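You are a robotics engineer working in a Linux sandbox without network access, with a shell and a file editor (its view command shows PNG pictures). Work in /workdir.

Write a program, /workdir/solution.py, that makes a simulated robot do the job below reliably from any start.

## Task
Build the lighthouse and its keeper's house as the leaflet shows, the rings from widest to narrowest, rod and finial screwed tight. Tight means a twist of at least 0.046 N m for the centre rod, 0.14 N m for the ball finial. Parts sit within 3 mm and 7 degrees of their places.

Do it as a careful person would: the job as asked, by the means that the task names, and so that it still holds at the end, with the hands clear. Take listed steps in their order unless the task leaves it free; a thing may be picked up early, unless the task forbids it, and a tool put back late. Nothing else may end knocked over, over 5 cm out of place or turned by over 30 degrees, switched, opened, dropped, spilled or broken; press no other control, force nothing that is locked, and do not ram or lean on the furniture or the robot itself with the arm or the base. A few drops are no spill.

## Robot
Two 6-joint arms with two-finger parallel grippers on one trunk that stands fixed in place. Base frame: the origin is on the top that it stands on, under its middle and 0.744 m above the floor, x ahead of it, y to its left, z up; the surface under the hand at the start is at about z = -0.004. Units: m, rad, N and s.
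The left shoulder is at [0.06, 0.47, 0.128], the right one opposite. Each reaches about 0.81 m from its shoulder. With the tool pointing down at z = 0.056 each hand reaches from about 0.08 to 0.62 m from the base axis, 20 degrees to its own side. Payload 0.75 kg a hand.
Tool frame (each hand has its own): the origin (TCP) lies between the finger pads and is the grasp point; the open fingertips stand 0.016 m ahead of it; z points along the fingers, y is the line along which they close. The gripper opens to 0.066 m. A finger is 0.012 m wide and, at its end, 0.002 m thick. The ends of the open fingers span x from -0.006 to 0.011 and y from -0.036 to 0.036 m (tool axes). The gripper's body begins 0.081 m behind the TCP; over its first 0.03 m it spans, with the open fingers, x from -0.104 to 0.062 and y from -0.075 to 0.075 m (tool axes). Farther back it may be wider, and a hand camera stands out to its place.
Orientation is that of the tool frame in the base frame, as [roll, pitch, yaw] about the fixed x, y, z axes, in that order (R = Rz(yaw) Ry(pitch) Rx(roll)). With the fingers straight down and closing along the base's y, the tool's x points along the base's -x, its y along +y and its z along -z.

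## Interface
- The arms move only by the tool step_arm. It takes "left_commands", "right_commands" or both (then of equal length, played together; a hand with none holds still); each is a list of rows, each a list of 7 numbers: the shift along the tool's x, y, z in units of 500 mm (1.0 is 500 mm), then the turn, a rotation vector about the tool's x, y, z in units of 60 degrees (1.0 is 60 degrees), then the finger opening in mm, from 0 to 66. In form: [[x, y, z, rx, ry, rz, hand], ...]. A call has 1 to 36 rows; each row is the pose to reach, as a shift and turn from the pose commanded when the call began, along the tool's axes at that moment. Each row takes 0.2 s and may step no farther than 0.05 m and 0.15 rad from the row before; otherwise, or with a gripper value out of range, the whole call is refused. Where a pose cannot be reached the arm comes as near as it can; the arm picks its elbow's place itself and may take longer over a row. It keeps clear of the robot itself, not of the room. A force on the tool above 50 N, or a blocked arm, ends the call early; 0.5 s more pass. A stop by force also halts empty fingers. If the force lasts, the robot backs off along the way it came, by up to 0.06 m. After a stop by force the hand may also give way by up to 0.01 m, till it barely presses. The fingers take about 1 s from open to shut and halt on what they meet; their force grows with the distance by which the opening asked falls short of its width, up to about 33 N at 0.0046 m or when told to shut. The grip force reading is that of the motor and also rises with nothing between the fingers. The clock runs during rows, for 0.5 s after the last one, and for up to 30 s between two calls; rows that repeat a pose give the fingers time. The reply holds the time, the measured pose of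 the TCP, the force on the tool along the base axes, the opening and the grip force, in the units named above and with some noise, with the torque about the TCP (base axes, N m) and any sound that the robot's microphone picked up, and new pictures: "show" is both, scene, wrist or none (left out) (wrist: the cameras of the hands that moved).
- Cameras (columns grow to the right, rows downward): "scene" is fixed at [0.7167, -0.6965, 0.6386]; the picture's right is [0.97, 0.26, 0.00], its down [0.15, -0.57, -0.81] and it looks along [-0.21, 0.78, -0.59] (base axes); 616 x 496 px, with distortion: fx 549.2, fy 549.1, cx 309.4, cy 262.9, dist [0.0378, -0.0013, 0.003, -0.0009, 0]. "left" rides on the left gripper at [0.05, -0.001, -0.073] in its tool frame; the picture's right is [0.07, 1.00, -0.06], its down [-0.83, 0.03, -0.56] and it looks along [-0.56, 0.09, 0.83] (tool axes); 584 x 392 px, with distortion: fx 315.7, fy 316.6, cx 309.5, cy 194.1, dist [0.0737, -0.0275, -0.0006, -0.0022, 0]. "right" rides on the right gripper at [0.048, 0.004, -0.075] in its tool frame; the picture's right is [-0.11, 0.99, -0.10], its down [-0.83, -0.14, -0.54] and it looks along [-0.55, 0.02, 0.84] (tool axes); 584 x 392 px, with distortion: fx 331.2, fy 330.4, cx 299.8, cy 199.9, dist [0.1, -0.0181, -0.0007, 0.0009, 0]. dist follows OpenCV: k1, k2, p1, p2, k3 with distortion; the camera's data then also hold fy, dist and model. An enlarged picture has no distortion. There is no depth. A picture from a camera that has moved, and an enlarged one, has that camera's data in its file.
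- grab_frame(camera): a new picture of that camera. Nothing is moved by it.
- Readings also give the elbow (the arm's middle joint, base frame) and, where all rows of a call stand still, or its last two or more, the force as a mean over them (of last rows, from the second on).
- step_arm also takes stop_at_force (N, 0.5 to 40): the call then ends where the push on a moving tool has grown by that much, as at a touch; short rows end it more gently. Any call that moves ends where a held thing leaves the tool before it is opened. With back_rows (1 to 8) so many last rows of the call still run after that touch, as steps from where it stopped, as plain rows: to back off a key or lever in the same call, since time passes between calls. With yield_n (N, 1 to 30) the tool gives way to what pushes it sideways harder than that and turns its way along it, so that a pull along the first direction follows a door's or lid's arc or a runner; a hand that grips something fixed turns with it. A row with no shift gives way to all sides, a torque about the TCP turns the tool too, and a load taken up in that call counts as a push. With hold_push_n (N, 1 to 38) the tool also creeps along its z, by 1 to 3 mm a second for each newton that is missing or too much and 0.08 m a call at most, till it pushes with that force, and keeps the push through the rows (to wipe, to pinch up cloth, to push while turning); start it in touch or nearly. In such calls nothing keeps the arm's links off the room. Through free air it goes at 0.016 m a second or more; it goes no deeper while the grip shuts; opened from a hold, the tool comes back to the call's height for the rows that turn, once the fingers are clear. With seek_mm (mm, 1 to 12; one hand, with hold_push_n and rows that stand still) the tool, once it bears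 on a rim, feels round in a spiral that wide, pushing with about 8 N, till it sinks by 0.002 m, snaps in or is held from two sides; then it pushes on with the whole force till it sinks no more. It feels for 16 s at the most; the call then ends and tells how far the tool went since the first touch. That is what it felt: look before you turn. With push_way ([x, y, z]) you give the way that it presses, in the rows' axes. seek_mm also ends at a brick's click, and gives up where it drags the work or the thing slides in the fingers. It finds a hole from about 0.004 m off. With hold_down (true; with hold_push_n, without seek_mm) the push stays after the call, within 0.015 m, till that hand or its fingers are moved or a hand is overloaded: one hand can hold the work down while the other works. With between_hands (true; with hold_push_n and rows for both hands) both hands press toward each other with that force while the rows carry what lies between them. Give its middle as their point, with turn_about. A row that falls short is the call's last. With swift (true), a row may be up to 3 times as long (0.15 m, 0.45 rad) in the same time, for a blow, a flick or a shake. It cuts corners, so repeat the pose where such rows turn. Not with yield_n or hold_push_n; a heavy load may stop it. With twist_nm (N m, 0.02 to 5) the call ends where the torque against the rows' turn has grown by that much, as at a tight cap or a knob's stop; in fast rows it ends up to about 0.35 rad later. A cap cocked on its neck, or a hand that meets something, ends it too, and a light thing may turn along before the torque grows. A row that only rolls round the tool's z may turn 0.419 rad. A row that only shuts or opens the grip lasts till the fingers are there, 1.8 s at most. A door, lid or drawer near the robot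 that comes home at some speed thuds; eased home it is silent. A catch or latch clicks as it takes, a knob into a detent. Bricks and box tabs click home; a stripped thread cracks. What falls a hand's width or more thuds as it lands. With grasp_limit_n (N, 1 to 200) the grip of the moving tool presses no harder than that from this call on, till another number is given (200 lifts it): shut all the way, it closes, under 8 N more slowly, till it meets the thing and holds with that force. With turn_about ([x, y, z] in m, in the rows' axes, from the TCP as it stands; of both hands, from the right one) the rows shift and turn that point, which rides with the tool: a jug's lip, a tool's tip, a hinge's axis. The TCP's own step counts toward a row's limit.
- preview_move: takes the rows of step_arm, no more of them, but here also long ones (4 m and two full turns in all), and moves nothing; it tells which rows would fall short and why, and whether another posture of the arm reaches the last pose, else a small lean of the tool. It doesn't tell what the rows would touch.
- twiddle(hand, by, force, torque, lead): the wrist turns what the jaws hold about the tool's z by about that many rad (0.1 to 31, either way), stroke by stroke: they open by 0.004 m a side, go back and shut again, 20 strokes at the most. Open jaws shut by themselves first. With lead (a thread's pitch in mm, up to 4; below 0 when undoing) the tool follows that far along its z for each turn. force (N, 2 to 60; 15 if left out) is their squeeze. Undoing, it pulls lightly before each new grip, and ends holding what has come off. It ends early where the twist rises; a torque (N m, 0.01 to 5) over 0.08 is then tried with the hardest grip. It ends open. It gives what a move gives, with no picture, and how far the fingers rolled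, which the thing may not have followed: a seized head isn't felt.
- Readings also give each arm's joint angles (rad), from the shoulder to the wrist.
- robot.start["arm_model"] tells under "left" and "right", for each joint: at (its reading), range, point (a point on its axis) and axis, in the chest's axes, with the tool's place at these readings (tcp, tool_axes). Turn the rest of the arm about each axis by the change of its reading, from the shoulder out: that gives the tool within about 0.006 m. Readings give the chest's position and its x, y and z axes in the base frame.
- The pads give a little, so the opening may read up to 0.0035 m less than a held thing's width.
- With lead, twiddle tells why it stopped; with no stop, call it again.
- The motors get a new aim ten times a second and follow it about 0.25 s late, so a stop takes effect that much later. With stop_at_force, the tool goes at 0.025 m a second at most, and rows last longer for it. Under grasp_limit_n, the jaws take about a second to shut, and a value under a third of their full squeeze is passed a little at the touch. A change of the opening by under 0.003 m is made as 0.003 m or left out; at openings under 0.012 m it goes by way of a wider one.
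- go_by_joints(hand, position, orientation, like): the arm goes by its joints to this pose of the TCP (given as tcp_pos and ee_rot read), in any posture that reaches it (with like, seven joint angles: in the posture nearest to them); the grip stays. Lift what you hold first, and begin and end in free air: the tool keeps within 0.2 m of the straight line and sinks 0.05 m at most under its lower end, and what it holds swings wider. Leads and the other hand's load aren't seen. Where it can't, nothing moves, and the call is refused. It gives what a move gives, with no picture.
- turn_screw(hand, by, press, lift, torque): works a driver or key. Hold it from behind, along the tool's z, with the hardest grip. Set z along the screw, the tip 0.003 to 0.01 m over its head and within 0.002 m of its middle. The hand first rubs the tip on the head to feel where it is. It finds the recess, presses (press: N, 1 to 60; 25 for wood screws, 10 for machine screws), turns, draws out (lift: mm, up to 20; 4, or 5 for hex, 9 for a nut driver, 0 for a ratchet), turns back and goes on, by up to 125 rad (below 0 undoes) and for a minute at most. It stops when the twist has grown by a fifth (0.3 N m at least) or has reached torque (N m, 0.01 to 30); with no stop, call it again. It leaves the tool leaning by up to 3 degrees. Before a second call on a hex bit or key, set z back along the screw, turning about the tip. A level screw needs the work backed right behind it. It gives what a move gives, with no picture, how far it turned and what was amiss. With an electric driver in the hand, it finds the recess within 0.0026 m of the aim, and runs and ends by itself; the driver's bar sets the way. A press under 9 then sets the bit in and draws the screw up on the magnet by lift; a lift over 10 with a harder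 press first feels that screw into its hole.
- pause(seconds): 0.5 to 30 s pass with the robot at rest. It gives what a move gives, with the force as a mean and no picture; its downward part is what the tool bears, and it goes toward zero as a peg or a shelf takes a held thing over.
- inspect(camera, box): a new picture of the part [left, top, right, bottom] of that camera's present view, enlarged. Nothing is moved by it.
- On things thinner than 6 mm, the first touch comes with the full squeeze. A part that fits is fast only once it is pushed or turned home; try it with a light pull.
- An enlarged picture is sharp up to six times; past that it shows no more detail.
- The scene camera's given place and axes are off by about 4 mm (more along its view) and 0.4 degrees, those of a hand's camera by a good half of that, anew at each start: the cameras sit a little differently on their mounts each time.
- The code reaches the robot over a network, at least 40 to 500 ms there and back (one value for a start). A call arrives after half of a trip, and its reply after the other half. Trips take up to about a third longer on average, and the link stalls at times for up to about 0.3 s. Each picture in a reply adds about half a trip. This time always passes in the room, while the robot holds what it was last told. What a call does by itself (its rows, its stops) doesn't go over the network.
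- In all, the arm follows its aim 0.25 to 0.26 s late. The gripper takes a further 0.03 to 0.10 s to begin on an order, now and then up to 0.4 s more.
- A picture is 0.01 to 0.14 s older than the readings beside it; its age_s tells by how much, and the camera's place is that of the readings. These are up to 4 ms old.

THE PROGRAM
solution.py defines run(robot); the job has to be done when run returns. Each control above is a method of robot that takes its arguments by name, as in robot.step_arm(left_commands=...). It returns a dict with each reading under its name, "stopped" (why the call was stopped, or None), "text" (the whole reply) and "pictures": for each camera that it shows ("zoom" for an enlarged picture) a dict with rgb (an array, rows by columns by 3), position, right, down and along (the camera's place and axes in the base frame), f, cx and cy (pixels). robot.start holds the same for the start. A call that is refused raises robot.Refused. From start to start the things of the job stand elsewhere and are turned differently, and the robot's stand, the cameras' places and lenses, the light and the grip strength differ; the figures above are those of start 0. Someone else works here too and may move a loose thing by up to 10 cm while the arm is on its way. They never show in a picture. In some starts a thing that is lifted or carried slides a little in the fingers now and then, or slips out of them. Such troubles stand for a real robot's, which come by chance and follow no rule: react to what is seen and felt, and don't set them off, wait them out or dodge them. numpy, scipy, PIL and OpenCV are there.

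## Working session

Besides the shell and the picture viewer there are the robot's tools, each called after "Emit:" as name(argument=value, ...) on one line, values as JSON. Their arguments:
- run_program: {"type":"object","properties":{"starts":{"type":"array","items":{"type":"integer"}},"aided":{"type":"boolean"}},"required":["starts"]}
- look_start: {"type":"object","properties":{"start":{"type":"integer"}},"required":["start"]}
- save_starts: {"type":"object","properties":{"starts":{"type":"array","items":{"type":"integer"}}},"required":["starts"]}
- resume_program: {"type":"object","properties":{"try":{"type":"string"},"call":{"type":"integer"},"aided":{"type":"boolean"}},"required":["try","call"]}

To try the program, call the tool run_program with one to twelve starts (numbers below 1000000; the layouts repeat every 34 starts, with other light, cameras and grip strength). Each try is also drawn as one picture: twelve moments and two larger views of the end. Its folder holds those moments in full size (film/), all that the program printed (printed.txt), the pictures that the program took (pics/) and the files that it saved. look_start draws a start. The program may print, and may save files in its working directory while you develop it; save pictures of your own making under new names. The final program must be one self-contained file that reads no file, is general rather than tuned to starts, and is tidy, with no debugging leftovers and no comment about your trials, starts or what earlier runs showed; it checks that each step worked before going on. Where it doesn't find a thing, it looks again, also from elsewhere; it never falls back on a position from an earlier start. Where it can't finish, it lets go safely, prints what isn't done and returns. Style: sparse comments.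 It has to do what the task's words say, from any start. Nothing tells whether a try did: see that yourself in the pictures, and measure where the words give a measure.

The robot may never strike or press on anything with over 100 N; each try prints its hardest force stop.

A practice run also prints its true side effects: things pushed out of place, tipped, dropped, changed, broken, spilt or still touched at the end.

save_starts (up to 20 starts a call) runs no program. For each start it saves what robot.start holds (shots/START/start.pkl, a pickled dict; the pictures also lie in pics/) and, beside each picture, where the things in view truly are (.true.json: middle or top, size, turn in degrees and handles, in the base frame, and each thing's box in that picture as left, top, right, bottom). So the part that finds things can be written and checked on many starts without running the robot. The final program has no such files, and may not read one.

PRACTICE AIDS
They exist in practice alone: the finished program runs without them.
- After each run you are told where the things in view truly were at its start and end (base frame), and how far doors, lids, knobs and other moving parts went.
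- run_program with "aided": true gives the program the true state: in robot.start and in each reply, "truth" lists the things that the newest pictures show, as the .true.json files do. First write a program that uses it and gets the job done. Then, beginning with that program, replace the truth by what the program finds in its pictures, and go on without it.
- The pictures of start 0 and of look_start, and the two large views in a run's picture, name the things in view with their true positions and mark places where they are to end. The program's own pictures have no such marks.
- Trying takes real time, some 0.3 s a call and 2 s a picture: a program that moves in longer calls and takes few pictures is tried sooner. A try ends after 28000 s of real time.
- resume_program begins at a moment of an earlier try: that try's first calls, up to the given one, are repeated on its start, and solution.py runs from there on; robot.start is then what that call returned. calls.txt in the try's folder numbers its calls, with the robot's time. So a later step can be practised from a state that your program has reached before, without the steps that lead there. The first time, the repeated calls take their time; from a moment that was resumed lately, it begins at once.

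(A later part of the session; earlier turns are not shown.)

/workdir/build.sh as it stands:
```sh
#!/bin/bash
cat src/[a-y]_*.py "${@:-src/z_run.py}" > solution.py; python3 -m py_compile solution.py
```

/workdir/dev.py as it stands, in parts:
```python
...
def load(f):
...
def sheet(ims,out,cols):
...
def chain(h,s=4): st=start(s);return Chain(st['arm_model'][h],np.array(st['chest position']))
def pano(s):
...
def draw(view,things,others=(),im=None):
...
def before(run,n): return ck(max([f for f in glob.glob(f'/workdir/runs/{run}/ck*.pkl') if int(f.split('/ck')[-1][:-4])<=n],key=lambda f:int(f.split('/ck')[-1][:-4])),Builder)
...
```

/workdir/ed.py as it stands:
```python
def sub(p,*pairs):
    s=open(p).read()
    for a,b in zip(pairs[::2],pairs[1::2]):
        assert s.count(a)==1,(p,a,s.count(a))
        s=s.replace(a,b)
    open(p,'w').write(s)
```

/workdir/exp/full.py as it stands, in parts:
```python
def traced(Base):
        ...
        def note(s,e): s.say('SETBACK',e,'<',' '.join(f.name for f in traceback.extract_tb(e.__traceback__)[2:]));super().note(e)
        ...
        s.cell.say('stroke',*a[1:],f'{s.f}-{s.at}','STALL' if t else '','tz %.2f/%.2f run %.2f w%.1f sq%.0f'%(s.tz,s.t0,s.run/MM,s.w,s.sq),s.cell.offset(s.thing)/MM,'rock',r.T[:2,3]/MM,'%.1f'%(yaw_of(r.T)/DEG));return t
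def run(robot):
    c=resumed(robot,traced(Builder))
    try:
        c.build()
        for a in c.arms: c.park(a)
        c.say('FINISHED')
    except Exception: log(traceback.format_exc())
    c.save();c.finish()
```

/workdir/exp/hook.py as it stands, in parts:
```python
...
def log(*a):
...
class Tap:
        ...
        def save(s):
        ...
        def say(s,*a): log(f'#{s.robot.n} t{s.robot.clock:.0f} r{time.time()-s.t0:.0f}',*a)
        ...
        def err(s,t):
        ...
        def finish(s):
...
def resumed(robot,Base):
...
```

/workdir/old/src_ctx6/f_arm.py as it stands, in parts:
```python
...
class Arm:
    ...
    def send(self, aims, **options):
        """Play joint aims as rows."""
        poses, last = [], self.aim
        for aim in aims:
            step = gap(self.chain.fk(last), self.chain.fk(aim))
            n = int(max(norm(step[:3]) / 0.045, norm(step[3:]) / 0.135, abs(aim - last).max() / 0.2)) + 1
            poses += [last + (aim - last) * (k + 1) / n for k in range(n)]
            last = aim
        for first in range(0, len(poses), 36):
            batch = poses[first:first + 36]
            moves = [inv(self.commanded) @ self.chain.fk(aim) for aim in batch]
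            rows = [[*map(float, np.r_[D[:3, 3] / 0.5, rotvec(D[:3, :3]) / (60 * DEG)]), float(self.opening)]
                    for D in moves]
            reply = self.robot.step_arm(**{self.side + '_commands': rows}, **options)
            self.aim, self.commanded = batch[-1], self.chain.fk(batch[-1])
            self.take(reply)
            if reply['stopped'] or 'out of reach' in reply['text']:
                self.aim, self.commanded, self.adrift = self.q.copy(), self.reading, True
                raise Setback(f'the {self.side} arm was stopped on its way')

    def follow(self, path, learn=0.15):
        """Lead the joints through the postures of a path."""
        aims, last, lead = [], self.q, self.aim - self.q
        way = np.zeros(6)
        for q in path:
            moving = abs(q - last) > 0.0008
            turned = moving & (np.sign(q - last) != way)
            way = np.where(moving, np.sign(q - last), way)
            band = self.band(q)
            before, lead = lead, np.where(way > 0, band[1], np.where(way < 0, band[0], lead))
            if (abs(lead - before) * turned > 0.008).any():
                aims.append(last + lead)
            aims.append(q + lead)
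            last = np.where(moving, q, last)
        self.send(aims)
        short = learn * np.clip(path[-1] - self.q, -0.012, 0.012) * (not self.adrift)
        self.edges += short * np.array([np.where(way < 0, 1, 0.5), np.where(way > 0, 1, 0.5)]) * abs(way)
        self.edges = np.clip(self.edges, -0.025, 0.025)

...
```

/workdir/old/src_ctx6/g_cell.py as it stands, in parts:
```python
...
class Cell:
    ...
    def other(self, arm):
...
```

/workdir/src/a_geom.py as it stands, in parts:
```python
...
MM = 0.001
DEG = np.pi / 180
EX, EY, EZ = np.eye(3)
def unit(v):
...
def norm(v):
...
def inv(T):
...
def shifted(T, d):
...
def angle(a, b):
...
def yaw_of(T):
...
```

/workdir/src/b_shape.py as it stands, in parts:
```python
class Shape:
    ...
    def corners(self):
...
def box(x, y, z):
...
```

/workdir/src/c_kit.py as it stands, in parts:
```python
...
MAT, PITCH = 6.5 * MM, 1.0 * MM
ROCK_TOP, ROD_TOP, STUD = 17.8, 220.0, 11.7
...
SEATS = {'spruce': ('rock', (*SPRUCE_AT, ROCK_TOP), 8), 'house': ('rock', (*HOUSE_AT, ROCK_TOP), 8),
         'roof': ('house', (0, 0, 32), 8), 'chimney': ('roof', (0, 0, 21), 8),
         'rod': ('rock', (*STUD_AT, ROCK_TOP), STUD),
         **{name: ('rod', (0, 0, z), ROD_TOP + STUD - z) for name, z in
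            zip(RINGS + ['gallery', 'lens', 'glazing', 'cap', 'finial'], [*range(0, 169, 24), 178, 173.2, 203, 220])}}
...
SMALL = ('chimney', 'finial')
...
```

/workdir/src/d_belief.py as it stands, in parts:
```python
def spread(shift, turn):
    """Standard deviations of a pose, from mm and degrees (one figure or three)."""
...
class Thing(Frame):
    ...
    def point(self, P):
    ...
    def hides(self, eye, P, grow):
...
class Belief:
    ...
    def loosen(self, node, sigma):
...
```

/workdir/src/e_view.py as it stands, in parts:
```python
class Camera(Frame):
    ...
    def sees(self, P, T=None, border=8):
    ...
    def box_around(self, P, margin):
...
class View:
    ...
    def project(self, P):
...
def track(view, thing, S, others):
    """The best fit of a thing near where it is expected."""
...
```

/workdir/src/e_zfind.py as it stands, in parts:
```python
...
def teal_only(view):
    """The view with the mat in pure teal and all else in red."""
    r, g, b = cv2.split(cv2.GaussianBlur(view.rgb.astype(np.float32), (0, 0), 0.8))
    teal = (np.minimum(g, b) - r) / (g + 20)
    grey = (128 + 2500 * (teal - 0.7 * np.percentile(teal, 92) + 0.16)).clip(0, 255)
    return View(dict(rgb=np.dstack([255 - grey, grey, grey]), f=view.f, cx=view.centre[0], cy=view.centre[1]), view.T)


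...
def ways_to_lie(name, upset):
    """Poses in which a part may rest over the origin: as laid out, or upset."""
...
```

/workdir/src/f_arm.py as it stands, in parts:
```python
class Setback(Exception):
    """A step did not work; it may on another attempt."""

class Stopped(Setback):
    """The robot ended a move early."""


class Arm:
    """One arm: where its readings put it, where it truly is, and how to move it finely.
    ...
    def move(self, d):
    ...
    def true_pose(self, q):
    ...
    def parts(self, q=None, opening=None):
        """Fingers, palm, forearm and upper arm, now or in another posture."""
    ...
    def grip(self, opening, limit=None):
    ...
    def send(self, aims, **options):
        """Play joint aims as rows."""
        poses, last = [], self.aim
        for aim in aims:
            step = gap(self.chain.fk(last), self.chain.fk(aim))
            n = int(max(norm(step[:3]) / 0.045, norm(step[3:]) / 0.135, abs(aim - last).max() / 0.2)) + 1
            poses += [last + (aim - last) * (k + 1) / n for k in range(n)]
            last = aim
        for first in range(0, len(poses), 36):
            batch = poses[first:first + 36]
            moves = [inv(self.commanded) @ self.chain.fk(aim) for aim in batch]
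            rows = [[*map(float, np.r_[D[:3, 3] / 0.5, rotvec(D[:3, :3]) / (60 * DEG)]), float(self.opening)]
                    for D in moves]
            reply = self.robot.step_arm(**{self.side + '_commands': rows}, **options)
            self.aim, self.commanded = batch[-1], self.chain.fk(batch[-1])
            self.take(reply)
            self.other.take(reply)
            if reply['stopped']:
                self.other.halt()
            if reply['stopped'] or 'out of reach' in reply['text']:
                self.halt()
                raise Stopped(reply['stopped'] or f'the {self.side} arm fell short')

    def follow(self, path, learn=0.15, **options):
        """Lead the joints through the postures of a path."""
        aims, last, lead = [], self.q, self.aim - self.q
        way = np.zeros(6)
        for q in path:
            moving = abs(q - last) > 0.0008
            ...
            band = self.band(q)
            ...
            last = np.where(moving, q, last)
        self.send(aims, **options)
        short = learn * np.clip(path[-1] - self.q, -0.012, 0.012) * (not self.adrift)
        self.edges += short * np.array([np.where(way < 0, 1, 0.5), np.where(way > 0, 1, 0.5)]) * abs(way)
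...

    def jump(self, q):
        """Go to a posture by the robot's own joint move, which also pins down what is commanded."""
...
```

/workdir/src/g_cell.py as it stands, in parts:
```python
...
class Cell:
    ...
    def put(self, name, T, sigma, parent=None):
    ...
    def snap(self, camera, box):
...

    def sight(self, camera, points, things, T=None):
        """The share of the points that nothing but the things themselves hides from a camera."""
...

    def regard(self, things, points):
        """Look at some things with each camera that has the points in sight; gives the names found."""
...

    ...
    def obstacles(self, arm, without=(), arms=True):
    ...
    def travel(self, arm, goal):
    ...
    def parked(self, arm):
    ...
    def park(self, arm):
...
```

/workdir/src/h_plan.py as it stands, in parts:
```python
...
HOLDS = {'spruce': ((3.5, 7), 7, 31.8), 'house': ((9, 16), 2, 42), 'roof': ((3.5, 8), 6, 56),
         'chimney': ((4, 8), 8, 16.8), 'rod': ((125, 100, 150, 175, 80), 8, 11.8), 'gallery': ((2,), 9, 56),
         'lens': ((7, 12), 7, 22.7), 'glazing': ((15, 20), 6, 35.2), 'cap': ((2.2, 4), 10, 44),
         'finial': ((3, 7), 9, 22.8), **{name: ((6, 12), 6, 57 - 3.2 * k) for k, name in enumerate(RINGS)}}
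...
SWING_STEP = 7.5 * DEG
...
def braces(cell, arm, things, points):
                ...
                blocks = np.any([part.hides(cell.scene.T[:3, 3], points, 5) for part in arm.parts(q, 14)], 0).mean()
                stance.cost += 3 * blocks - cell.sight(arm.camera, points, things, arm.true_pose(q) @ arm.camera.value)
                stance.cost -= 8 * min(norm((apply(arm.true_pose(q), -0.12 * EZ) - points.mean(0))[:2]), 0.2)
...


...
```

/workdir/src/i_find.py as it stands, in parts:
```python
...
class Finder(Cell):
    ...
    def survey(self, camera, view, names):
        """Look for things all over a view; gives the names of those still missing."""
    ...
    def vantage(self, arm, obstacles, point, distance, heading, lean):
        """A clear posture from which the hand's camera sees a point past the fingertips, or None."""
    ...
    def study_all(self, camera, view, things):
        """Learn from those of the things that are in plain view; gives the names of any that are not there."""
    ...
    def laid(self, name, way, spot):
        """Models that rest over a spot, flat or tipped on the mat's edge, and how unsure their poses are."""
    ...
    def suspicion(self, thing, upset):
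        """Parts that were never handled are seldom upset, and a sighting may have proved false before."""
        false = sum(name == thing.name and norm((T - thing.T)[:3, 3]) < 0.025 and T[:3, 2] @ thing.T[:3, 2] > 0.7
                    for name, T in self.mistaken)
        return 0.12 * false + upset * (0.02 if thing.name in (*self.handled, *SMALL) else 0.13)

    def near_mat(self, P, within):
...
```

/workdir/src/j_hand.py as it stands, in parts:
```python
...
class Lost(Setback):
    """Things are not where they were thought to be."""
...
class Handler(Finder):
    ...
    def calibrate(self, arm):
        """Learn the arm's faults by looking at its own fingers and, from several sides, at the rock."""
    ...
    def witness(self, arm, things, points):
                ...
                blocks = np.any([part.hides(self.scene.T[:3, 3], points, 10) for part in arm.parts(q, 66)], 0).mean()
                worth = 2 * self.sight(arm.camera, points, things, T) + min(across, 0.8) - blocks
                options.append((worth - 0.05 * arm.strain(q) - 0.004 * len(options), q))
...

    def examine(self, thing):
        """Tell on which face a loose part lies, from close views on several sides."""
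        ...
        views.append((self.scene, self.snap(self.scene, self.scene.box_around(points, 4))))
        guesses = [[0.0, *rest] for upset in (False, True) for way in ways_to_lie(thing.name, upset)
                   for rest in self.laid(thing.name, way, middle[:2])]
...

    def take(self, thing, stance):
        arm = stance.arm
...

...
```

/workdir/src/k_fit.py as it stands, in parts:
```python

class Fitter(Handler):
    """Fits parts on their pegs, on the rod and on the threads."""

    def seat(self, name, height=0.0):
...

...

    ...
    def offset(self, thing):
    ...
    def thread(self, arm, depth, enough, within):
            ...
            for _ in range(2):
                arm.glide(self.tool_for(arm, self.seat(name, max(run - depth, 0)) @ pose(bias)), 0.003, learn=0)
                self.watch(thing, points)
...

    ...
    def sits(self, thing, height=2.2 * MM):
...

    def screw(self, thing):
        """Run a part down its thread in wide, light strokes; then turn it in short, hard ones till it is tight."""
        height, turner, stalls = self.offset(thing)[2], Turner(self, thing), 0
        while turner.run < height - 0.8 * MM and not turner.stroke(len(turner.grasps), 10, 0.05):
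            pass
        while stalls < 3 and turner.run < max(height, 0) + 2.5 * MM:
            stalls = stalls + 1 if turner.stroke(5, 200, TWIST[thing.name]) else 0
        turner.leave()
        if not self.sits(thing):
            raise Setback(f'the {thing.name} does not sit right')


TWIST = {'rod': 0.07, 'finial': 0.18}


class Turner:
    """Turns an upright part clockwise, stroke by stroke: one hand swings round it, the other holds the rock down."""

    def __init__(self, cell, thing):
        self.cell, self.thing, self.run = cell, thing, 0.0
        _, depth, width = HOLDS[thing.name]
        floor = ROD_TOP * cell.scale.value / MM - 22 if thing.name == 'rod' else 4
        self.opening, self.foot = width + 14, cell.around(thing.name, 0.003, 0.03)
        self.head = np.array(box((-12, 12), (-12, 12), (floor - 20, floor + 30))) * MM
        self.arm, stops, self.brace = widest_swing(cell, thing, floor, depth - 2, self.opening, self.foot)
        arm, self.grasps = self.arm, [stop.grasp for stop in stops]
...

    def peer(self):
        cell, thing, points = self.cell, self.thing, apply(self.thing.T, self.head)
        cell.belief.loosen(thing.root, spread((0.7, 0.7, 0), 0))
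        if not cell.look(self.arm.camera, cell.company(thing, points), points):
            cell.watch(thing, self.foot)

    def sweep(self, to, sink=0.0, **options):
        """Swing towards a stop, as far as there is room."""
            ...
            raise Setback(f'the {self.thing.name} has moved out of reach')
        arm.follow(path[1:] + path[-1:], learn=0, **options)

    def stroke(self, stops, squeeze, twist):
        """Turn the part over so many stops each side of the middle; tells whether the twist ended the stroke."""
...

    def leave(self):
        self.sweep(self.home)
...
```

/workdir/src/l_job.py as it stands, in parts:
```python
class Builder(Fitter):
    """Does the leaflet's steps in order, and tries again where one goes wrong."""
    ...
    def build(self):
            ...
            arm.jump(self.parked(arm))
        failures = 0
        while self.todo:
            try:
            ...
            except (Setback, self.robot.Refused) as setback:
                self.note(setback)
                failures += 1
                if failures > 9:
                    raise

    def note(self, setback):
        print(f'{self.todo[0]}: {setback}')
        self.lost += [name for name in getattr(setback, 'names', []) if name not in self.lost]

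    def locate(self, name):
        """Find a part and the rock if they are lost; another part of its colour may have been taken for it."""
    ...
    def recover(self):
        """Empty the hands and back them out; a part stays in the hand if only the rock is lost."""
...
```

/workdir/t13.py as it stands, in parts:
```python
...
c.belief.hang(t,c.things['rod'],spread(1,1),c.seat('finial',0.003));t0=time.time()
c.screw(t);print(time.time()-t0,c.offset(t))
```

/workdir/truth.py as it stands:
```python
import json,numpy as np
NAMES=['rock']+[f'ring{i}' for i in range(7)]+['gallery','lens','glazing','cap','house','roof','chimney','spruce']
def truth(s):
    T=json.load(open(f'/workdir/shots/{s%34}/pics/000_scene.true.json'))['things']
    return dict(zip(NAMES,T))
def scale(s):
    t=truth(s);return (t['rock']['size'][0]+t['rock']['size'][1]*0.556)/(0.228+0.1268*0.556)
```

```bash
cd /workdir; ./py - <<'E'
from ed import sub
sub('src/e_zfind.py',"    grey = (128 + 2500 * (teal - 0.7 * np.percentile(teal, 92) + 0.16)).clip(0, 255)\n","    mat = np.percentile(teal, 92)\n    grey = (128 + 2500 * (teal - min(0.3 * mat, mat - 0.07))).clip(0, 255)\n")
s=open('src/k_fit.py').read()
a=s.index("    def screw(self, thing):");b=s.index("class Turner:")
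s=s[:a]+'''    def screw(self, thing):
        """Run a part down its thread in wide, light strokes, then tighten it in short ones with the hardest grip."""
        height, slack, stops, firm = self.offset(thing)[2], *THREADS[thing.name]
        turner, twists = Turner(self, thing), []
        while turner.run < height + slack and height > 1.5 * MM:
            turner.stroke(len(turner.grasps), 10)
        turner.feel_friction(stops)
        while sum(twist for twist in twists[-6:] if twist > firm) < 6 * firm:
            if turner.run > max(height, 0) + slack + 2.2 * MM:
                if np.mean(twists[-6:]) < 0.5 * firm:
                    raise Setback(f'the {thing.name} does not get tight')
                break
            twists.append(turner.stroke(stops, 200))
        turner.leave()
        if not self.sits(thing):
            raise Setback(f'the {thing.name} does not sit right')


'''+s[b:]
a=s.index("    def stroke(self");b=s.index("    def leave(self")
s=s[:a]+'''    def feel_friction(self, stops):
        """Note the torque that an empty stroke reads."""
        self.sweep(self.home - stops)
        self.friction = []
        for to in (self.home, self.home + stops):
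            self.sweep(to)
            self.friction.append(self.arm.torque[2])
        self.peer()

    def stroke(self, stops, squeeze):
        """Turn the part over so many stops on each side of the middle; gives the twist at the end."""
        arm, thing = self.arm, self.thing
        self.sweep(self.home - stops - 1)
        self.peer()
        self.sweep(self.at + 1)
        self.friction.append(arm.torque[2])
        arm.grip(0.0, squeeze)
        if arm.empty:
            raise Lost(thing.name)
        first = self.at
        self.sweep(self.home + stops, 0.6 * MM)
        twist = arm.torque[2] - np.quantile(self.friction, 0.6)
        arm.grip(self.opening)
        run = max(self.at - first, 1) * SWING_STEP / (2 * np.pi) * PITCH
        self.run += run
        thing.value = shifted(thing.value, -np.clip(self.cell.offset(thing)[2], 0, run) * EZ)
        self.peer()
        return twist

'''+s[b:]
open('src/k_fit.py','w').write(s)
sub('src/k_fit.py',"""

class Fitter(Handler):""","""

# How far past its seen height a part is run down lightly; the stops of half a hard stroke; a twist that counts (N m).
THREADS = {'rod': (0.2 * MM, 5, 0.06), 'finial': (-0.7 * MM, 3, 0.1)}


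class Fitter(Handler):""","def sweep(self, to, sink=0.0, **options):","def sweep(self, to, sink=0.0):","learn=0, **options)","learn=0)",
"self.cell, self.thing, self.run = cell, thing, 0.0\n        _, depth, width = HOLDS[thing.name]\n        floor = ROD_TOP * cell.scale.value / MM - 22 if thing.name == 'rod' else 4\n",
"self.cell, self.thing, self.run, self.friction = cell, thing, 0.0, []\n        floor, depth = (ROD_TOP * cell.scale.value / MM - 22, 7) if thing.name == 'rod' else (2.2, 9.5)\n",
"= width + 14,","= HOLDS[thing.name][2] + 14,","depth - 2, self.opening","depth, self.opening")
sub('src/f_arm.py',"def follow(self, path, learn=0.15, **options):","def follow(self, path, learn=0.15):","self.send(aims, **options)\n","self.send(aims)\n",'''class Stopped(Setback):
    """The robot ended a move early."""


''',"","raise Stopped(reply['stopped'] or f'the {self.side} arm fell short')","raise Setback(f'the {self.side} arm was stopped on its way')")
E
cat > /tmp/a.py <<'E'
from dev import *
for run,n in (('028_start55',249),('028_start116',275),('028_start57',235)):
    c=before(run,n);t=c.things['finial'];m=t.point([0,0,11]);print(m)
    for arm in c.arms:
        arm.other.q=c.parked(arm.other);arm.other.move(0)
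        ob=c.obstacles(arm);print(arm.side,norm(m-arm.chain.shoulder))
        for d in (.17,.25,.33): print(d,{l:[h for h in range(-80,81,20) if c.vantage(arm,ob,m,d,h*DEG,l*DEG) is not None] for l in (-15,0,15,30,42)})
E
./py /tmp/a.py | cut -c1-200
```

```text
[ 0.64 -0.08  0.01]
left 0.805068395212426
0.17 {-15: [], 0: [], 15: [], 30: [], 42: []}
0.25 {-15: [], 0: [], 15: [], 30: [0], 42: [-20]}
0.33 {-15: [], 0: [], 15: [], 30: [-20], 42: [-40, -20]}
right 0.7039355899448545
0.17 {-15: [], 0: [], 15: [], 30: [20], 42: []}
0.25 {-15: [], 0: [], 15: [20], 30: [-20, 0, 20, 40], 42: [-20, 40]}
0.33 {-15: [], 0: [], 15: [-20, 0, 20], 30: [-20, 0, 20, 40], 42: [-20, 0, 20, 40]}
[0.52 0.12 0.01]
left 0.5889037276782318
0.17 {-15: [], 0: [-60, 20], 15: [-80, -60], 30: [-80, -60, -40], 42: [-80, -60, -40]}
0.25 {-15: [], 0: [], 15: [-60, -40, -20], 30: [-60, -40, -20, 0], 42: [-60, -40, -20]}
0.33 {-15: [], 0: [-20, 0], 15: [-60, -40, -20, 0, 20], 30: [-60, -40, -20, 0, 20, 40, 60], 42: [-60, -40, -20, 0]}
right 0.7544893756103879
0.17 {-15: [], 0: [], 15: [], 30: [], 42: []}
0.25 {-15: [], 0: [], 15: [], 30: [20], 42: [0, 20, 40]}
0.33 {-15: [], 0: [], 15: [], 30: [-20, 0, 20], 42: [0, 20, 40]}
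[0.61 0.02 0.01]
left 0.7217364638896142
0.17 {-15: [], 0: [], 15: [], 30: [], 42: []}
0.25 {-15: [], 0: [], 15: [-20, 0, 20], 30: [-40, -20, 0, 20], 42: [-40, -20, 0, 20]}
0.33 {-15: [], 0: [], 15: [-40, -20, 0, 20], 30: [-40, -20, 0, 20], 42: [-40, -20, 20]}
right 0.7518145253810886
0.17 {-15: [], 0: [], 15: [], 30: [], 42: []}
0.25 {-15: [], 0: [], 15: [], 30: [20, 40], 42: [20, 40]}
0.33 {-15: [], 0: [], 15: [], 30: [20, 40], 42: [20, 40]}
```

```bash
cd /workdir; ./py - <<'E'
from ed import sub
s=open('src/g_cell.py').read()
a=s.index("    def sight(self");b=s.index("    def regard(self")
s=s[:a]+'''    def sight(self, camera, points, things, q=None, opening=66):
        """The share of the points that nothing but the things hides from a camera, now or in another posture."""
        T, screens = camera.T, self.screens(camera)
        if q is not None:
            fingers = camera.parent.parts(q, opening)[0]
            T, screens = fingers.T @ camera.value, [fingers if one.name == fingers.name else one for one in screens]
        free = camera.sees(points, T)
        for screen in screens:
            if screen not in things and screen.name != 'mat' and free.any():
                free &= ~screen.hides(T[:3, 3], points + unit(T[:3, 3] - points) * 4 * MM, 0)
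        return free.mean()

'''+s[b:]
open('src/g_cell.py','w').write(s)
sub('src/h_plan.py',"things, arm.true_pose(q) @ arm.camera.value)","things, q, 14)")
s=open('src/j_hand.py').read()
a=s.index("    def examine(self");b=s.index("        guesses = [[0.0")
s=s[:a]+'''    def views_of(self, thing, middle):
        """Close pictures of a part from the scene camera and from three other sides."""
        points = middle + np.array(box(*[(-1, 1)] * 3)) * (np.ptp(thing.shape.corners, axis=0).max() / 2 + 8) * MM
        spots = []
        for arm in self.arms:
            self.park(arm)
        for arm in self.arms:
            obstacles = self.obstacles(arm)
            for distance, heading, lean in itertools.product((0.17, 0.25, 0.33), range(-60, 61, 20), (0, 15, 30, 42)):
                q = self.vantage(arm, obstacles, middle, distance, heading * DEG, lean * DEG)
                if q is not None and self.sight(arm.camera, (points + middle) / 2, [thing], q) > 0.8:
                    spots.append((arm, q, (arm.true_pose(q) @ arm.camera.value)[:3, 3] - middle))
        views = [self.snap(self.scene, self.scene.box_around(points, 4))]
        for _ in spots[:3]:
            arm, q, _ = max(spots, key=lambda spot: min(angle(spot[2], view.T[:3, 3] - middle) for view in views)
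                            - 2.5 * norm(spot[2]))
            self.park(arm.other)
            arm.opening = 66.0
            self.travel(arm, q)
            views.append(self.snap(arm.camera, arm.camera.box_around(points, 4)))
        return views

    def examine(self, thing):
        """Tell on which face a loose part lies."""
        middle = thing.point((thing.shape.corners.min(0) + thing.shape.corners.max(0)) / 2)
        guesses = [SimpleNamespace(model=model, sigma=sigma + spread((0, 0, 2), 2), worth=-self.suspicion(model, upset))
                   for upset in (False, True) for way in ways_to_lie(thing.name, upset)
                   for model, sigma in self.laid(thing.name, way, middle[:2])]
        for view in self.views_of(thing, middle):
            for guess in guesses:
                S = np.diag(np.r_[guess.sigma, 0.01] ** 2)
                guess.worth += track(view, guess.model, S, list(self.things.values())).merit
            guesses = sorted(guesses, key=lambda guess: -guess.worth)[:max(len(guesses) // 2, 16)]
        best = guesses[0]
        if best.model.T[2, 2] < 0.7 or thing.T[2, 2] < 0.9:
            self.put(thing.name, best.model.T, best.sigma)
        if not self.regard([thing], thing.point(thing.shape.corners)):
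            raise Lost(thing.name)

'''+s[s.index("    def take(self, thing"):]
s=s.replace("self.sight(arm.camera, points, things, T)","self.sight(arm.camera, points, things, q)")
open('src/j_hand.py','w').write(s)
s=open('exp/full.py').read()
a=s.index("    def sweep(s");b=s.index("def run(robot)")
s=s[:a]+'''    def sweep(s,*a):
        f=s.at;super().sweep(*a)
        if len(a)>1: s.tz=s.arm.torque[2];s.f=f;s.w=s.arm.width;s.sq=s.arm.squeeze
    def stroke(s,*a):
        t=super().stroke(*a);r=s.thing.root
        s.cell.say('stroke',*a[1:],f'{s.f}-{s.at}','tz %.2f/%.2f run %.2f w%.1f sq%.0f'%(s.tz,s.tz-t,s.run/MM,s.w,s.sq),s.cell.offset(s.thing)/MM,'rock',r.T[:2,3]/MM,'%.1f'%(yaw_of(r.T)/DEG));return t
'''+s[b:]
open('exp/full.py','w').write(s)
E
sed -i 's/^c.screw(t);/try: c.screw(t)\nexcept Setback as e: print(e)\n/' t13.py; ./py t13.py; ./py t7.py 54 55 56 57 58; ./lg.sh 028_start57 'stroke' 50 | grep -E ' 10 ' | tail -4
```

```text
lost sight of the finial 2.6065804958343506
the finial does not get tight
15.40824031829834 [-0.  0.  0.]
54 missing [] t 11.7 scale 0.999
  rock     0.92 su 2.6 n166 | rock 0.45 n134 su7.2 [ 4. -7.  0.] tilt 0
  rod      1.01 su 1.8 n102 | rod 0.94 n91 su0.1  tilt 91
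  gallery  0.84 su 0.9 n130 | glazing 0.61 n73 su0.8 [ 4. -5. -3.] tilt 1
55 missing [] t 15.4 scale 1.000
  rock     0.93 su 3.0 n182 | rock 0.37 n172 su1.5 [ 5. -5.  1.] tilt 0
  gallery  0.77 su 0.8 n128 [ 5. -5. -2.] tilt 1
56 missing [] t 16.0 scale 1.008
  rock     0.89 su 2.0 n172 | rock 0.36 n162 su0.5 [-3.  3. -4.] tilt 0
  gallery  0.87 su 0.1 n143 | glazing 0.42 n82 su12.5 [-2.  2. -9.] tilt 0
  chimney  0.80 su 2.7 n 40 [ 354. -679.   -4.] tilt 90
  glazing  0.80 su 1.8 n 86 [-2.  4. -3.] tilt 2
57 missing [] t 30.6 scale 0.998
  rock     0.93 su 3.2 n227 | rock 0.39 n225 su2.3 [-1. -9. -1.] tilt 0
  finial   0.92 su 0.6 n 26 | finial 0.84 n24 su0.1  tilt 0
  gallery  0.85 su 1.5 n150 | glazing 0.51 n85 su7.6 [ -1. -11.  -5.] tilt 1
58 missing [] t 11.8 scale 1.003
  mat      0.90 su 3.5 n320 | mat 0.89 n320 su4.7  tilt 0
  rock     0.84 su 2.6 n217 | rock 0.32 n214 su2.5 [-1. 14. -1.] tilt 0
  gallery  0.87 su 0.6 n146 | glazing 0.58 n86 su4.2 [-2. 15. -5.] tilt 1
#383 t998 r2497 stroke 10 0.05 1-18  tz 0.30/0.25 run 4.60 w20.4 sq8 [-0.  -0.1  2.1] rock [ 398.2 -119.1] 68.4
#390 t1019 r2565 stroke 10 0.05 1-18  tz 0.34/0.15 run 4.96 w20.4 sq9 [-0.  -0.1  1.7] rock [ 398.2 -119.2] 68.4
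#397 t1041 r2630 stroke 10 0.05 1-18  tz 0.31/0.30 run 5.31 w21.4 sq8 [-0.  -0.1  1.4] rock [ 398.  -119.3] 68.4
#404 t1061 r2694 stroke 10 0.05 1-18  tz 0.02/0.32 run 5.67 w21.2 sq8 [-0.  -0.1  1. ] rock [ 397.9 -119.4] 68.4
```

```bash
cd /workdir; cat > /tmp/a.py <<'E'
from dev import *
import types
class F(Finder):
    def sightings(s,*a):
        f=super().sightings(*a)
        if a[4]=='chimney':
            for x in sorted(f,key=lambda x:-x.rank)[:5]: print(a[5],'  %.2f sh%.2f su%.0f n%d'%(x.rank,x.share,x.surprise,x.count),x.thing.T[:3,3],x.thing.T[:3,2])
        return f
v,d=pano(56);c=F(types.SimpleNamespace(start=d['start']))
for a in c.arms: a.q=c.parked(a);a.move(0)
c.survey(c.scene,v,['rock',*SEATS]);v.T=c.scene.T;im=draw(v,c.things.values())
sheet([cv2.resize(cv2.getRectSubPix(i,(160,160),tuple(map(float,v.project(np.array(p))))),(400,400)) for i,p in ((v.rgb,(.392,.391,.005)),(v.rgb,(.746,-.288,0)))],'v/a.png',2)
E
./py /tmp/a.py
```

```text
False   0.49 sh0.49 su0 n36 [ 0.39  0.4  -0.01] [0.01 0.01 1.  ]
False   0.45 sh0.46 su1 n36 [ 0.34 -0.26 -0.  ] [ 0.   -0.01  1.  ]
False   0.43 sh0.43 su0 n36 [ 0.7  -0.39 -0.01] [0.01 0.   1.  ]
False   0.41 sh0.44 su3 n38 [ 0.34 -0.26 -0.01] [-0.19 -0.11  0.98]
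False   0.40 sh0.41 su1 n36 [ 0.78 -0.19 -0.01] [ 0.   -0.02  1.  ]
False   0.54 sh0.54 su1 n36 [ 0.39  0.4  -0.01] [0.02 0.01 1.  ]
False   0.49 sh0.50 su1 n35 [ 0.76 -0.24 -0.01] [0.03 0.   1.  ]
False   0.48 sh0.49 su1 n34 [ 0.78 -0.2  -0.01] [0.03 0.01 1.  ]
False   0.45 sh0.47 su2 n34 [ 0.76 -0.25 -0.01] [0.03 0.02 1.  ]
False   0.39 sh0.39 su0 n36 [ 0.71 -0.39 -0.01] [ 0.01 -0.    1.  ]
True   0.80 sh0.84 su3 n40 [ 0.76 -0.29  0.  ] [-0.94  0.35  0.  ]
True   0.76 sh0.80 su2 n40 [ 0.74 -0.33  0.  ] [-0.92  0.39 -0.02]
True   0.73 sh0.77 su2 n29 [ 0.75 -0.31  0.  ] [ 0.91 -0.41  0.02]
True   0.73 sh0.76 su2 n29 [ 0.76 -0.3   0.  ] [ 0.92 -0.4   0.01]
True   0.68 sh0.72 su3 n36 [0.39 0.38 0.  ] [-0.09  1.   -0.03]
```

View /workdir/v/a.png

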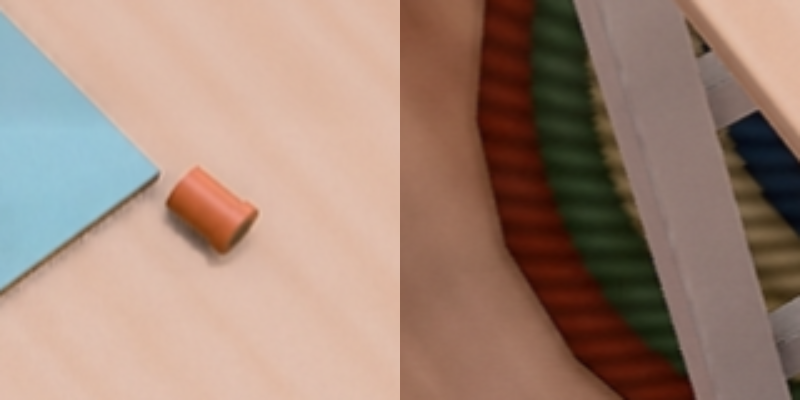

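```bash
cd /workdir; cat > /tmp/b.py <<'E'
from dev import *
L=pickle.load(open('layouts.pkl','rb'));o=[]
for k,l in (L.items() if isinstance(L,dict) else enumerate(L)):
    if k==0: print(type(l),[type(x) for x in l][:3])
    d=l if isinstance(l,dict) else [x for x in l if isinstance(x,dict)][0]
    for n,T in d.items():
        if n in SEATS and n!='rod': o.append((inv(d['mat'])@T)[:2,3]/MM)
o=np.array(o);print(np.sort(o[:,0])[[0,1,2,3,-4,-3,-2,-1]],np.sort(o[:,1])[[0,1,2,-3,-2,-1]])
E
./py /tmp/b.py
```

```text
<class 'dict'> [<class 'str'>, <class 'str'>, <class 'str'>]
[-193.81 -192.4  -191.65 -191.42  155.99  157.29  160.44  165.43] [-440.93 -440.81 -430.39  430.53  435.    449.2 ]
```

```bash
cd /workdir; ./py - <<'E'
from ed import sub
sub('src/k_fit.py',"""        turner, twists = Turner(self, thing), []
""","""        turner, twists, tight = Turner(self, thing), [], False
""","""        while sum(twist for twist in twists[-6:] if twist > firm) < 6 * firm:
            if turner.run > max(height, 0) + slack + 2.2 * MM:
                if np.mean(twists[-6:]) < 0.5 * firm:
                    raise Setback(f'the {thing.name} does not get tight')
                break
            twists.append(turner.stroke(stops, 200))
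        turner.leave()
        if not self.sits(thing):
            raise Setback(f'the {thing.name} does not sit right')
""","""        while not tight and turner.run < max(height, 0) + slack + 2.2 * MM:
            twists.append(turner.stroke(stops, 200))
            tight = sum(twist for twist in twists[-6:] if twist > firm) > 6 * firm
        turner.leave()
        self.belief.loosen(thing, spread((0, 0, 2), 0))
        if not self.sits(thing, (2.5 if tight else 1.2) * MM):
            raise Setback(f'the {thing.name} is not screwed home')
""","""        cell.belief.loosen(thing.root, spread((0.7, 0.7, 0), 0))
""","""        cell.belief.loosen(thing.root, spread((0.7, 0.7, 0), 0))
        cell.belief.loosen(thing, spread((0, 0, 0.12), 0))
""")
sub('src/i_find.py','''"""Parts that were never handled are seldom upset, and a sighting may have proved false before."""''',
'''"""Parts are seldom upset before they are handled, or far off the mat; a sighting may have proved false."""''',
"""        return 0.12 * false + upset * (0.02 if thing.name in (*self.handled, *SMALL) else 0.13)
""","""        beyond = (inv(self.things.get('mat', thing).T) @ thing.T)[0, 3] - 0.18
        return 0.12 * false + upset * (0.02 if thing.name in (*self.handled, *SMALL) else 0.13) + 3 * max(beyond, 0)
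""")
sub('src/j_hand.py',"""            self.put(thing.name, best.model.T, best.sigma)
        if not self.regard([thing], thing.point(thing.shape.corners)):
""","""            self.put(thing.name, best.model.T, best.sigma)
        if best.worth < 0.5 * len(views) or not self.regard([thing], thing.point(thing.shape.corners)):
            self.mistaken.append((thing.name, thing.T))
""","        for view in self.views_of(thing, middle):\n","        views = self.views_of(thing, middle)\n        for view in views:\n")
s=open('src/l_job.py').read()
s+='''
    def stand_clear(self):
        """Put down whatever is held, and take both hands away."""
        for attempt in range(4):
            try:
                if attempt or self.todo:
                    self.lost = []
                    self.recover()
                for arm in self.arms[::(-1) ** attempt]:
                    self.park(arm)
                return
            except (Setback, self.robot.Refused) as setback:
                print(f'standing clear: {setback}')

    def undone(self):
        """The parts that were not fitted, or that the scene camera no longer finds in their places."""
        built = [self.things[name] for name in SEATS if name not in self.todo]
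        if not built:
            return self.todo
        points = np.vstack([thing.point(thing.shape.corners) for thing in built])
        view = self.snap(self.scene, self.scene.box_around(points, 10))
        return self.study_all(self.scene, view, built) + self.todo
'''
s=s.replace("print(f'{self.todo[0]}: {setback}')","print(f'Setback: {setback}')").replace("print(f'standing clear: {setback}')","self.note(setback)")
s=s.replace("""        failures = 0
        while self.todo:""","""        failures = 0
        while self.todo and failures < 12:""").replace("""                failures += 1
                if failures > 9:
                    raise
""","""                failures += 1
""")
open('src/l_job.py','w').write(s)
open('src/z_run.py','w').write('''

def run(robot):
    builder = Builder(robot)
    try:
        builder.build()
    finally:
        builder.stand_clear()
    undone = builder.undone()
    print('Not done: ' + ', '.join(undone) if undone else 'The lighthouse and the house are built.')
''')
sub('exp/full.py',"""        for a in c.arms: c.park(a)
        c.say('FINISHED')""","""        c.stand_clear()
        c.say('FINISHED',c.undone())""")
E
cat > exp/e21.py <<'E'
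def run(robot):
    c=resumed(robot,traced(Builder))
    try:
        for a in c.arms: a.jump(a.q-[0,.35,0,0,0,0])
        for a in c.arms: a.jump(c.parked(a))
        c.locate('spruce')
        for a in c.arms[::-1]: c.calibrate(a)
        c.save()
        for n in SMALL:
            try: c.examine(c.things[n])
            except Setback as e: c.note(e)
        r=c.things['rock']
        for n,t in c.things.items(): log('AT',n,c.err(t),'%.0f'%(angle(t.T[:3,2],EZ)/DEG))
    except Exception: log(traceback.format_exc())
    c.save();c.finish()
E
./build.sh exp/hook.py exp/full.py exp/e21.py; ./py t7.py 56
```

```text
56 missing [] t 15.3 scale 1.011
  rock     0.89 su 2.0 n172 | rock 0.36 n162 su0.5 [-3.  3. -4.] tilt 0
  gallery  0.87 su 0.1 n143 | glazing 0.42 n82 su12.5 [-2.  2. -9.] tilt 0
  glazing  0.80 su 1.8 n 86 [-2.  4. -3.] tilt 2
  chimney  0.68 su 2.6 n 36 [-2.  5. -4.] tilt 92
```

```bash
cd /workdir; ls; wc -l src/*.py exp/*.py | tail -40; cat build.sh; cat exp/e21.py; cat exp/hook.py; cat exp/full.py
```

```text
__pycache__
build.sh
cal_views.pkl
calib.py
dev.py
ed.py
exp
kin.py
layouts.pkl
lg.sh
lint.py
models.py
mont.py
obs_hand.pkl
obs_rock.pkl
obs_scene.pkl
old
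pano
par.json
pics
py
resume.txt
runs
shots
sk.py
solution.py
src
st.sh
start0
t1.py
t10.py
t11.py
t12.py
t13.py
t2.py
t3.py
t4.py
t5.py
t6.py
t7.py
t8.py
t9.py
truth.py
v
   171 src/a_geom.py
   129 src/b_shape.py
   113 src/c_kit.py
   128 src/d_belief.py
   232 src/e_view.py
    94 src/e_zfind.py
   208 src/f_arm.py
   197 src/g_cell.py
   201 src/h_plan.py
   181 src/i_find.py
   183 src/j_hand.py
   240 src/k_fit.py
   109 src/l_job.py
    10 src/z_run.py
    23 exp/base0.py
    32 exp/base1.py
    83 exp/e10.py
    28 exp/e11.py
    35 exp/e12.py
    25 exp/e13.py
    35 exp/e14.py
    17 exp/e20.py
    15 exp/e21.py
    20 exp/e5.py
    31 exp/e6.py
    18 exp/e7.py
    10 exp/e8.py
    30 exp/e9.py
    41 exp/full.py
    81 exp/hook.py
  2720 total
#!/bin/bash
cat src/[a-y]_*.py "${@:-src/z_run.py}" > solution.py; python3 -m py_compile solution.py
def run(robot):
    c=resumed(robot,traced(Builder))
    try:
        for a in c.arms: a.jump(a.q-[0,.35,0,0,0,0])
        for a in c.arms: a.jump(c.parked(a))
        c.locate('spruce')
        for a in c.arms[::-1]: c.calibrate(a)
        c.save()
        for n in SMALL:
            try: c.examine(c.things[n])
            except Setback as e: c.note(e)
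        r=c.things['rock']
        for n,t in c.things.items(): log('AT',n,c.err(t),'%.0f'%(angle(t.T[:3,2],EZ)/DEG))
    except Exception: log(traceback.format_exc())
    c.save();c.finish()


import pickle, time, traceback, sys, os, types
np.set_printoptions(precision=1,suppress=True,linewidth=200)
LOG=None
def log(*a):
    global LOG
    LOG=LOG or open('log.txt','w');print(*a,file=LOG,flush=True)
TRUE={'rock base':'rock','gallery':'gallery','beacon lens':'lens','lamp glazing':'glazing','tower roof':'cap','keeper house':'house','house roof':'roof','chimney':'chimney','toy spruce':'spruce'}
class Tap:
    def __init__(s,robot): s.r=robot;s.start=robot.start;s.Refused=robot.Refused;s.log=[];s.truth={};s.n=0;s.clock=0;s.cell=None;s.eat(robot.start)
    def eat(s,r):
        for t in r.get('truth') or []:
            n=TRUE.get(t['name'])
            if t['name']=='tower ring' and s.cell: n=min(RINGS,key=lambda m:abs(2*shape_of(m).corners[:,0].max()*s.cell.scale.value-t['size'][0]))
            if n: s.truth[n]=t
    def __getattr__(s,k):
        def f(**a):
            r=getattr(s.r,k)(**a);s.n+=1;s.eat(r);s.clock=r.get('clock',s.clock)
            if k not in('inspect','grab_frame'):
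                s.last=r
                s.log.append((s.n,k,{x:y for x,y in r.items() if x not in('pictures','truth','text')}))
                extra=[l for l in r['text'].split('\n') if l.strip() and not l.startswith(('left_','right_','chest','clock'))]
                extra=[l for l in extra if 'joints allow' not in l and not l.startswith(('stops so far','stopped in'))]
                if r['stopped'] or extra: log(f'!   [{s.n} {k}]',r['stopped'] or '',' / '.join(extra)[:300])
            return r
        return f
def hooked(Base):
    class Dev(Base):
        def __init__(s,robot,ck=None):
            tap=Tap(robot)
            if ck:
                class U(pickle.Unpickler):
                    def persistent_load(u,i): return tap if i=='robot' else shape_of(i[1]) if i[0]=='shape' else globals()[i[1]]
                tap.n,tap.truth,d=U(open(ck,'rb')).load();s.handled=set();s.mistaken=[];s.__dict__.update(d)
                for a in s.arms: a.__dict__.setdefault('adrift',False);a.__dict__.setdefault('stance',None);a.trunk=Thing('trunk',TRUNK,pose(a.chain.shoulder),Scale(MM))
            else: super().__init__(tap)
            tap.cell=s;s.view=None;s.t0=time.time()
        def save(s):
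            s.flush();shapes={id(t.shape):n for n,t in s.things.items()}
            class P(pickle.Pickler):
                def persistent_id(p,o):
                    if o is s.robot: return 'robot'
                    if id(o) in shapes: return ('shape',shapes[id(o)])
                    if isinstance(o,type) and globals().get(o.__name__) is o: return ('class',o.__name__)
            with open(f'ck{s.robot.n}.pkl','wb') as f: P(f).dump((s.robot.n,s.robot.truth,s.__dict__))
        def say(s,*a): log(f'#{s.robot.n} t{s.robot.clock:.0f} r{time.time()-s.t0:.0f}',*a)
        def flush(s):
            if s.view is not None: cv2.imwrite(s.file,s.im[...,::-1],[1,85])
            s.view=s.im=None
        def snap(s,camera,box):
            s.flush();s.view=v=super().snap(camera,box);s.im=v.rgb.copy();s.file=f'L{s.robot.n:04d}{camera.name[0]}.jpg';return v
        def err(s,t):
            tr=s.robot.truth.get(t.name)
            if tr is None: return ''
            c=t.shape.corners;top=max([c[:,2].max()]+[z+h for _,z,h in t.shape.wires])
            return f"err{(t.point((c.min(0)+(*c.max(0)[:2],top))/2)-tr['centre'])/MM} tilt {angle(t.T[:3,2],EZ)/DEG:.1f}/{tr.get('tilt',0)}"
        def study(s,camera,view,thing,*a,**k):
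            global track
            t0=track;got=[]
            def track(*a): got.append(t0(*a));return got[-1]
            view.T=camera.T;before=thing.at(thing.T)
            try: ok=super().study(camera,view,thing,*a,**k)
            finally: track=t0
            if not got: return ok
            f=ok or got[0]
            if view is s.view:
                oth=view.in_front(before,s.screens(camera),20)
                for t,col,sp in((before,(255,255,0),14),(f.thing,(0,255,0) if ok else (255,0,255),7)):
                    for u in view.outline(t,oth,sp)[1]: cv2.circle(s.im,(int(u[0]),int(u[1])),0 if sp>9 else 1,col,-1)
            if f.count: log(f'   {s.robot.n}{camera.name[0]} {thing.name:8s}{"" if ok else " NO"}{"" if f is got[0] else " MOVED"} sh{f.share:.2f} n{f.count} su{f.surprise:.0f} d{gap(before.T,f.thing.T)/spread(1,1)}',s.err(thing))
            return ok
        def finish(s):
            s.flush();pickle.dump(dict(log=s.robot.log),open('log.pkl','wb'))
    return Dev
def resumed(robot,Base):
    import glob
    want=[l.split() for l in open('/workdir/resume.txt') if l.strip()]
    me=os.getcwd().split('start')[-1].split('_')[0]
    ck=[w[0] for w in want if w[0].split('start')[-1].split('/')[0].split('_')[0]==me] if robot.start['clock']>0 else []
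    return hooked(Base)(robot,'/workdir/runs/'+ck[-1] if ck else None)
def traced(Base):
    class T(Base):
        def step(s,n):
            s.save();s.say('STEP',n);super().step(n);t=s.things[n];r=s.things['rock'];tr=s.robot.truth.get('rock',{})
            s.say('DONE',n,s.offset(t)/MM,'rock',r.T[:2,3]/MM,'%.1f'%(yaw_of(r.T)/DEG))
        def take(s,t,st):
            s.say('pick',st.arm.side,'lean %.0f cost %.1f'%(np.arctan2(-st.grasp[2,0],-st.grasp[2,2])/DEG,st.cost));super().take(t,st);s.say('width %.1f/%.1f sq %.0f'%(st.arm.width,st.width,st.arm.squeeze),gap(inv(st.grasp),t.value)/spread(1,1))
        def watch(s,t,P,*a):
            super().watch(t,P,*a);r=s.things['rock']
            log('   ',s.robot.n,sys._getframe(1).f_code.co_name,s.offset(t)/MM,'tilt %.1f'%(angle(t.T[:3,2],s.seat(t.name)[:3,2])/DEG),'rock',r.T[:2,3]/MM,'%.1f'%(yaw_of(r.T)/DEG),t.parent.force if isinstance(t.parent,Arm) else '')
        def let_go(s,arm,st,*a): s.say('let go drop %.0f'%(st.drop/MM if st else -1));super().let_go(arm,st,*a)
        def examine(s,t):
            a=angle(t.T[:3,2],EZ)/DEG;super().examine(t);s.say('examined',t.name,'tilt %.0f -> %.0f'%(a,angle(t.T[:3,2],EZ)/DEG))
        def note(s,e): s.say('SETBACK',e,'<',' '.join(f.name for f in traceback.extract_tb(e.__traceback__)[2:]));super().note(e)
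        def panorama(s,cam,*a):
            v=super().panorama(cam,*a);s.flush()
            if 'mat' not in s.things:
                me=os.getcwd().split('start')[-1];cv2.imwrite(f'/workdir/pano/{me}.png',v.rgb[...,::-1])
                pickle.dump(dict(f=v.f,cx=v.centre[0],cy=v.centre[1],T=v.T,start=s.robot.start),open(f'/workdir/pano/{me}.pkl','wb'))
            else: cv2.imwrite(f'P{s.robot.n:04d}.jpg',v.rgb[...,::-1])
            return v
        def survey(s,cam,v,names):
            m=super().survey(cam,v,names);s.say('survey',cam.name,len(names),'missing',m);return m
    return T
class Turner(Turner):
    def __init__(s,c,t):
        h=c.offset(t)[2]/MM;super().__init__(c,t);c.save();c.say('TURNER h %.1f'%h,s.arm.side,len(s.grasps)*7.5,'home',s.home,'lean %.0f'%(angle(s.grasps[0][:3,2],-EZ)/DEG),'brace',s.brace and s.brace.arm.force)
    def sweep(s,*a):
        f=s.at;super().sweep(*a)
        if len(a)>1: s.tz=s.arm.torque[2];s.f=f;s.w=s.arm.width;s.sq=s.arm.squeeze
    def stroke(s,*a):
        t=super().stroke(*a);r=s.thing.root
        s.cell.say('stroke',*a[1:],f'{s.f}-{s.at}','tz %.2f/%.2f run %.2f w%.1f sq%.0f'%(s.tz,s.tz-t,s.run/MM,s.w,s.sq),s.cell.offset(s.thing)/MM,'rock',r.T[:2,3]/MM,'%.1f'%(yaw_of(r.T)/DEG));return t
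def run(robot):
    c=resumed(robot,traced(Builder))
    try:
        c.build()
        c.stand_clear()
        c.say('FINISHED',c.undone())
    except Exception: log(traceback.format_exc())
    c.save();c.finish()
```

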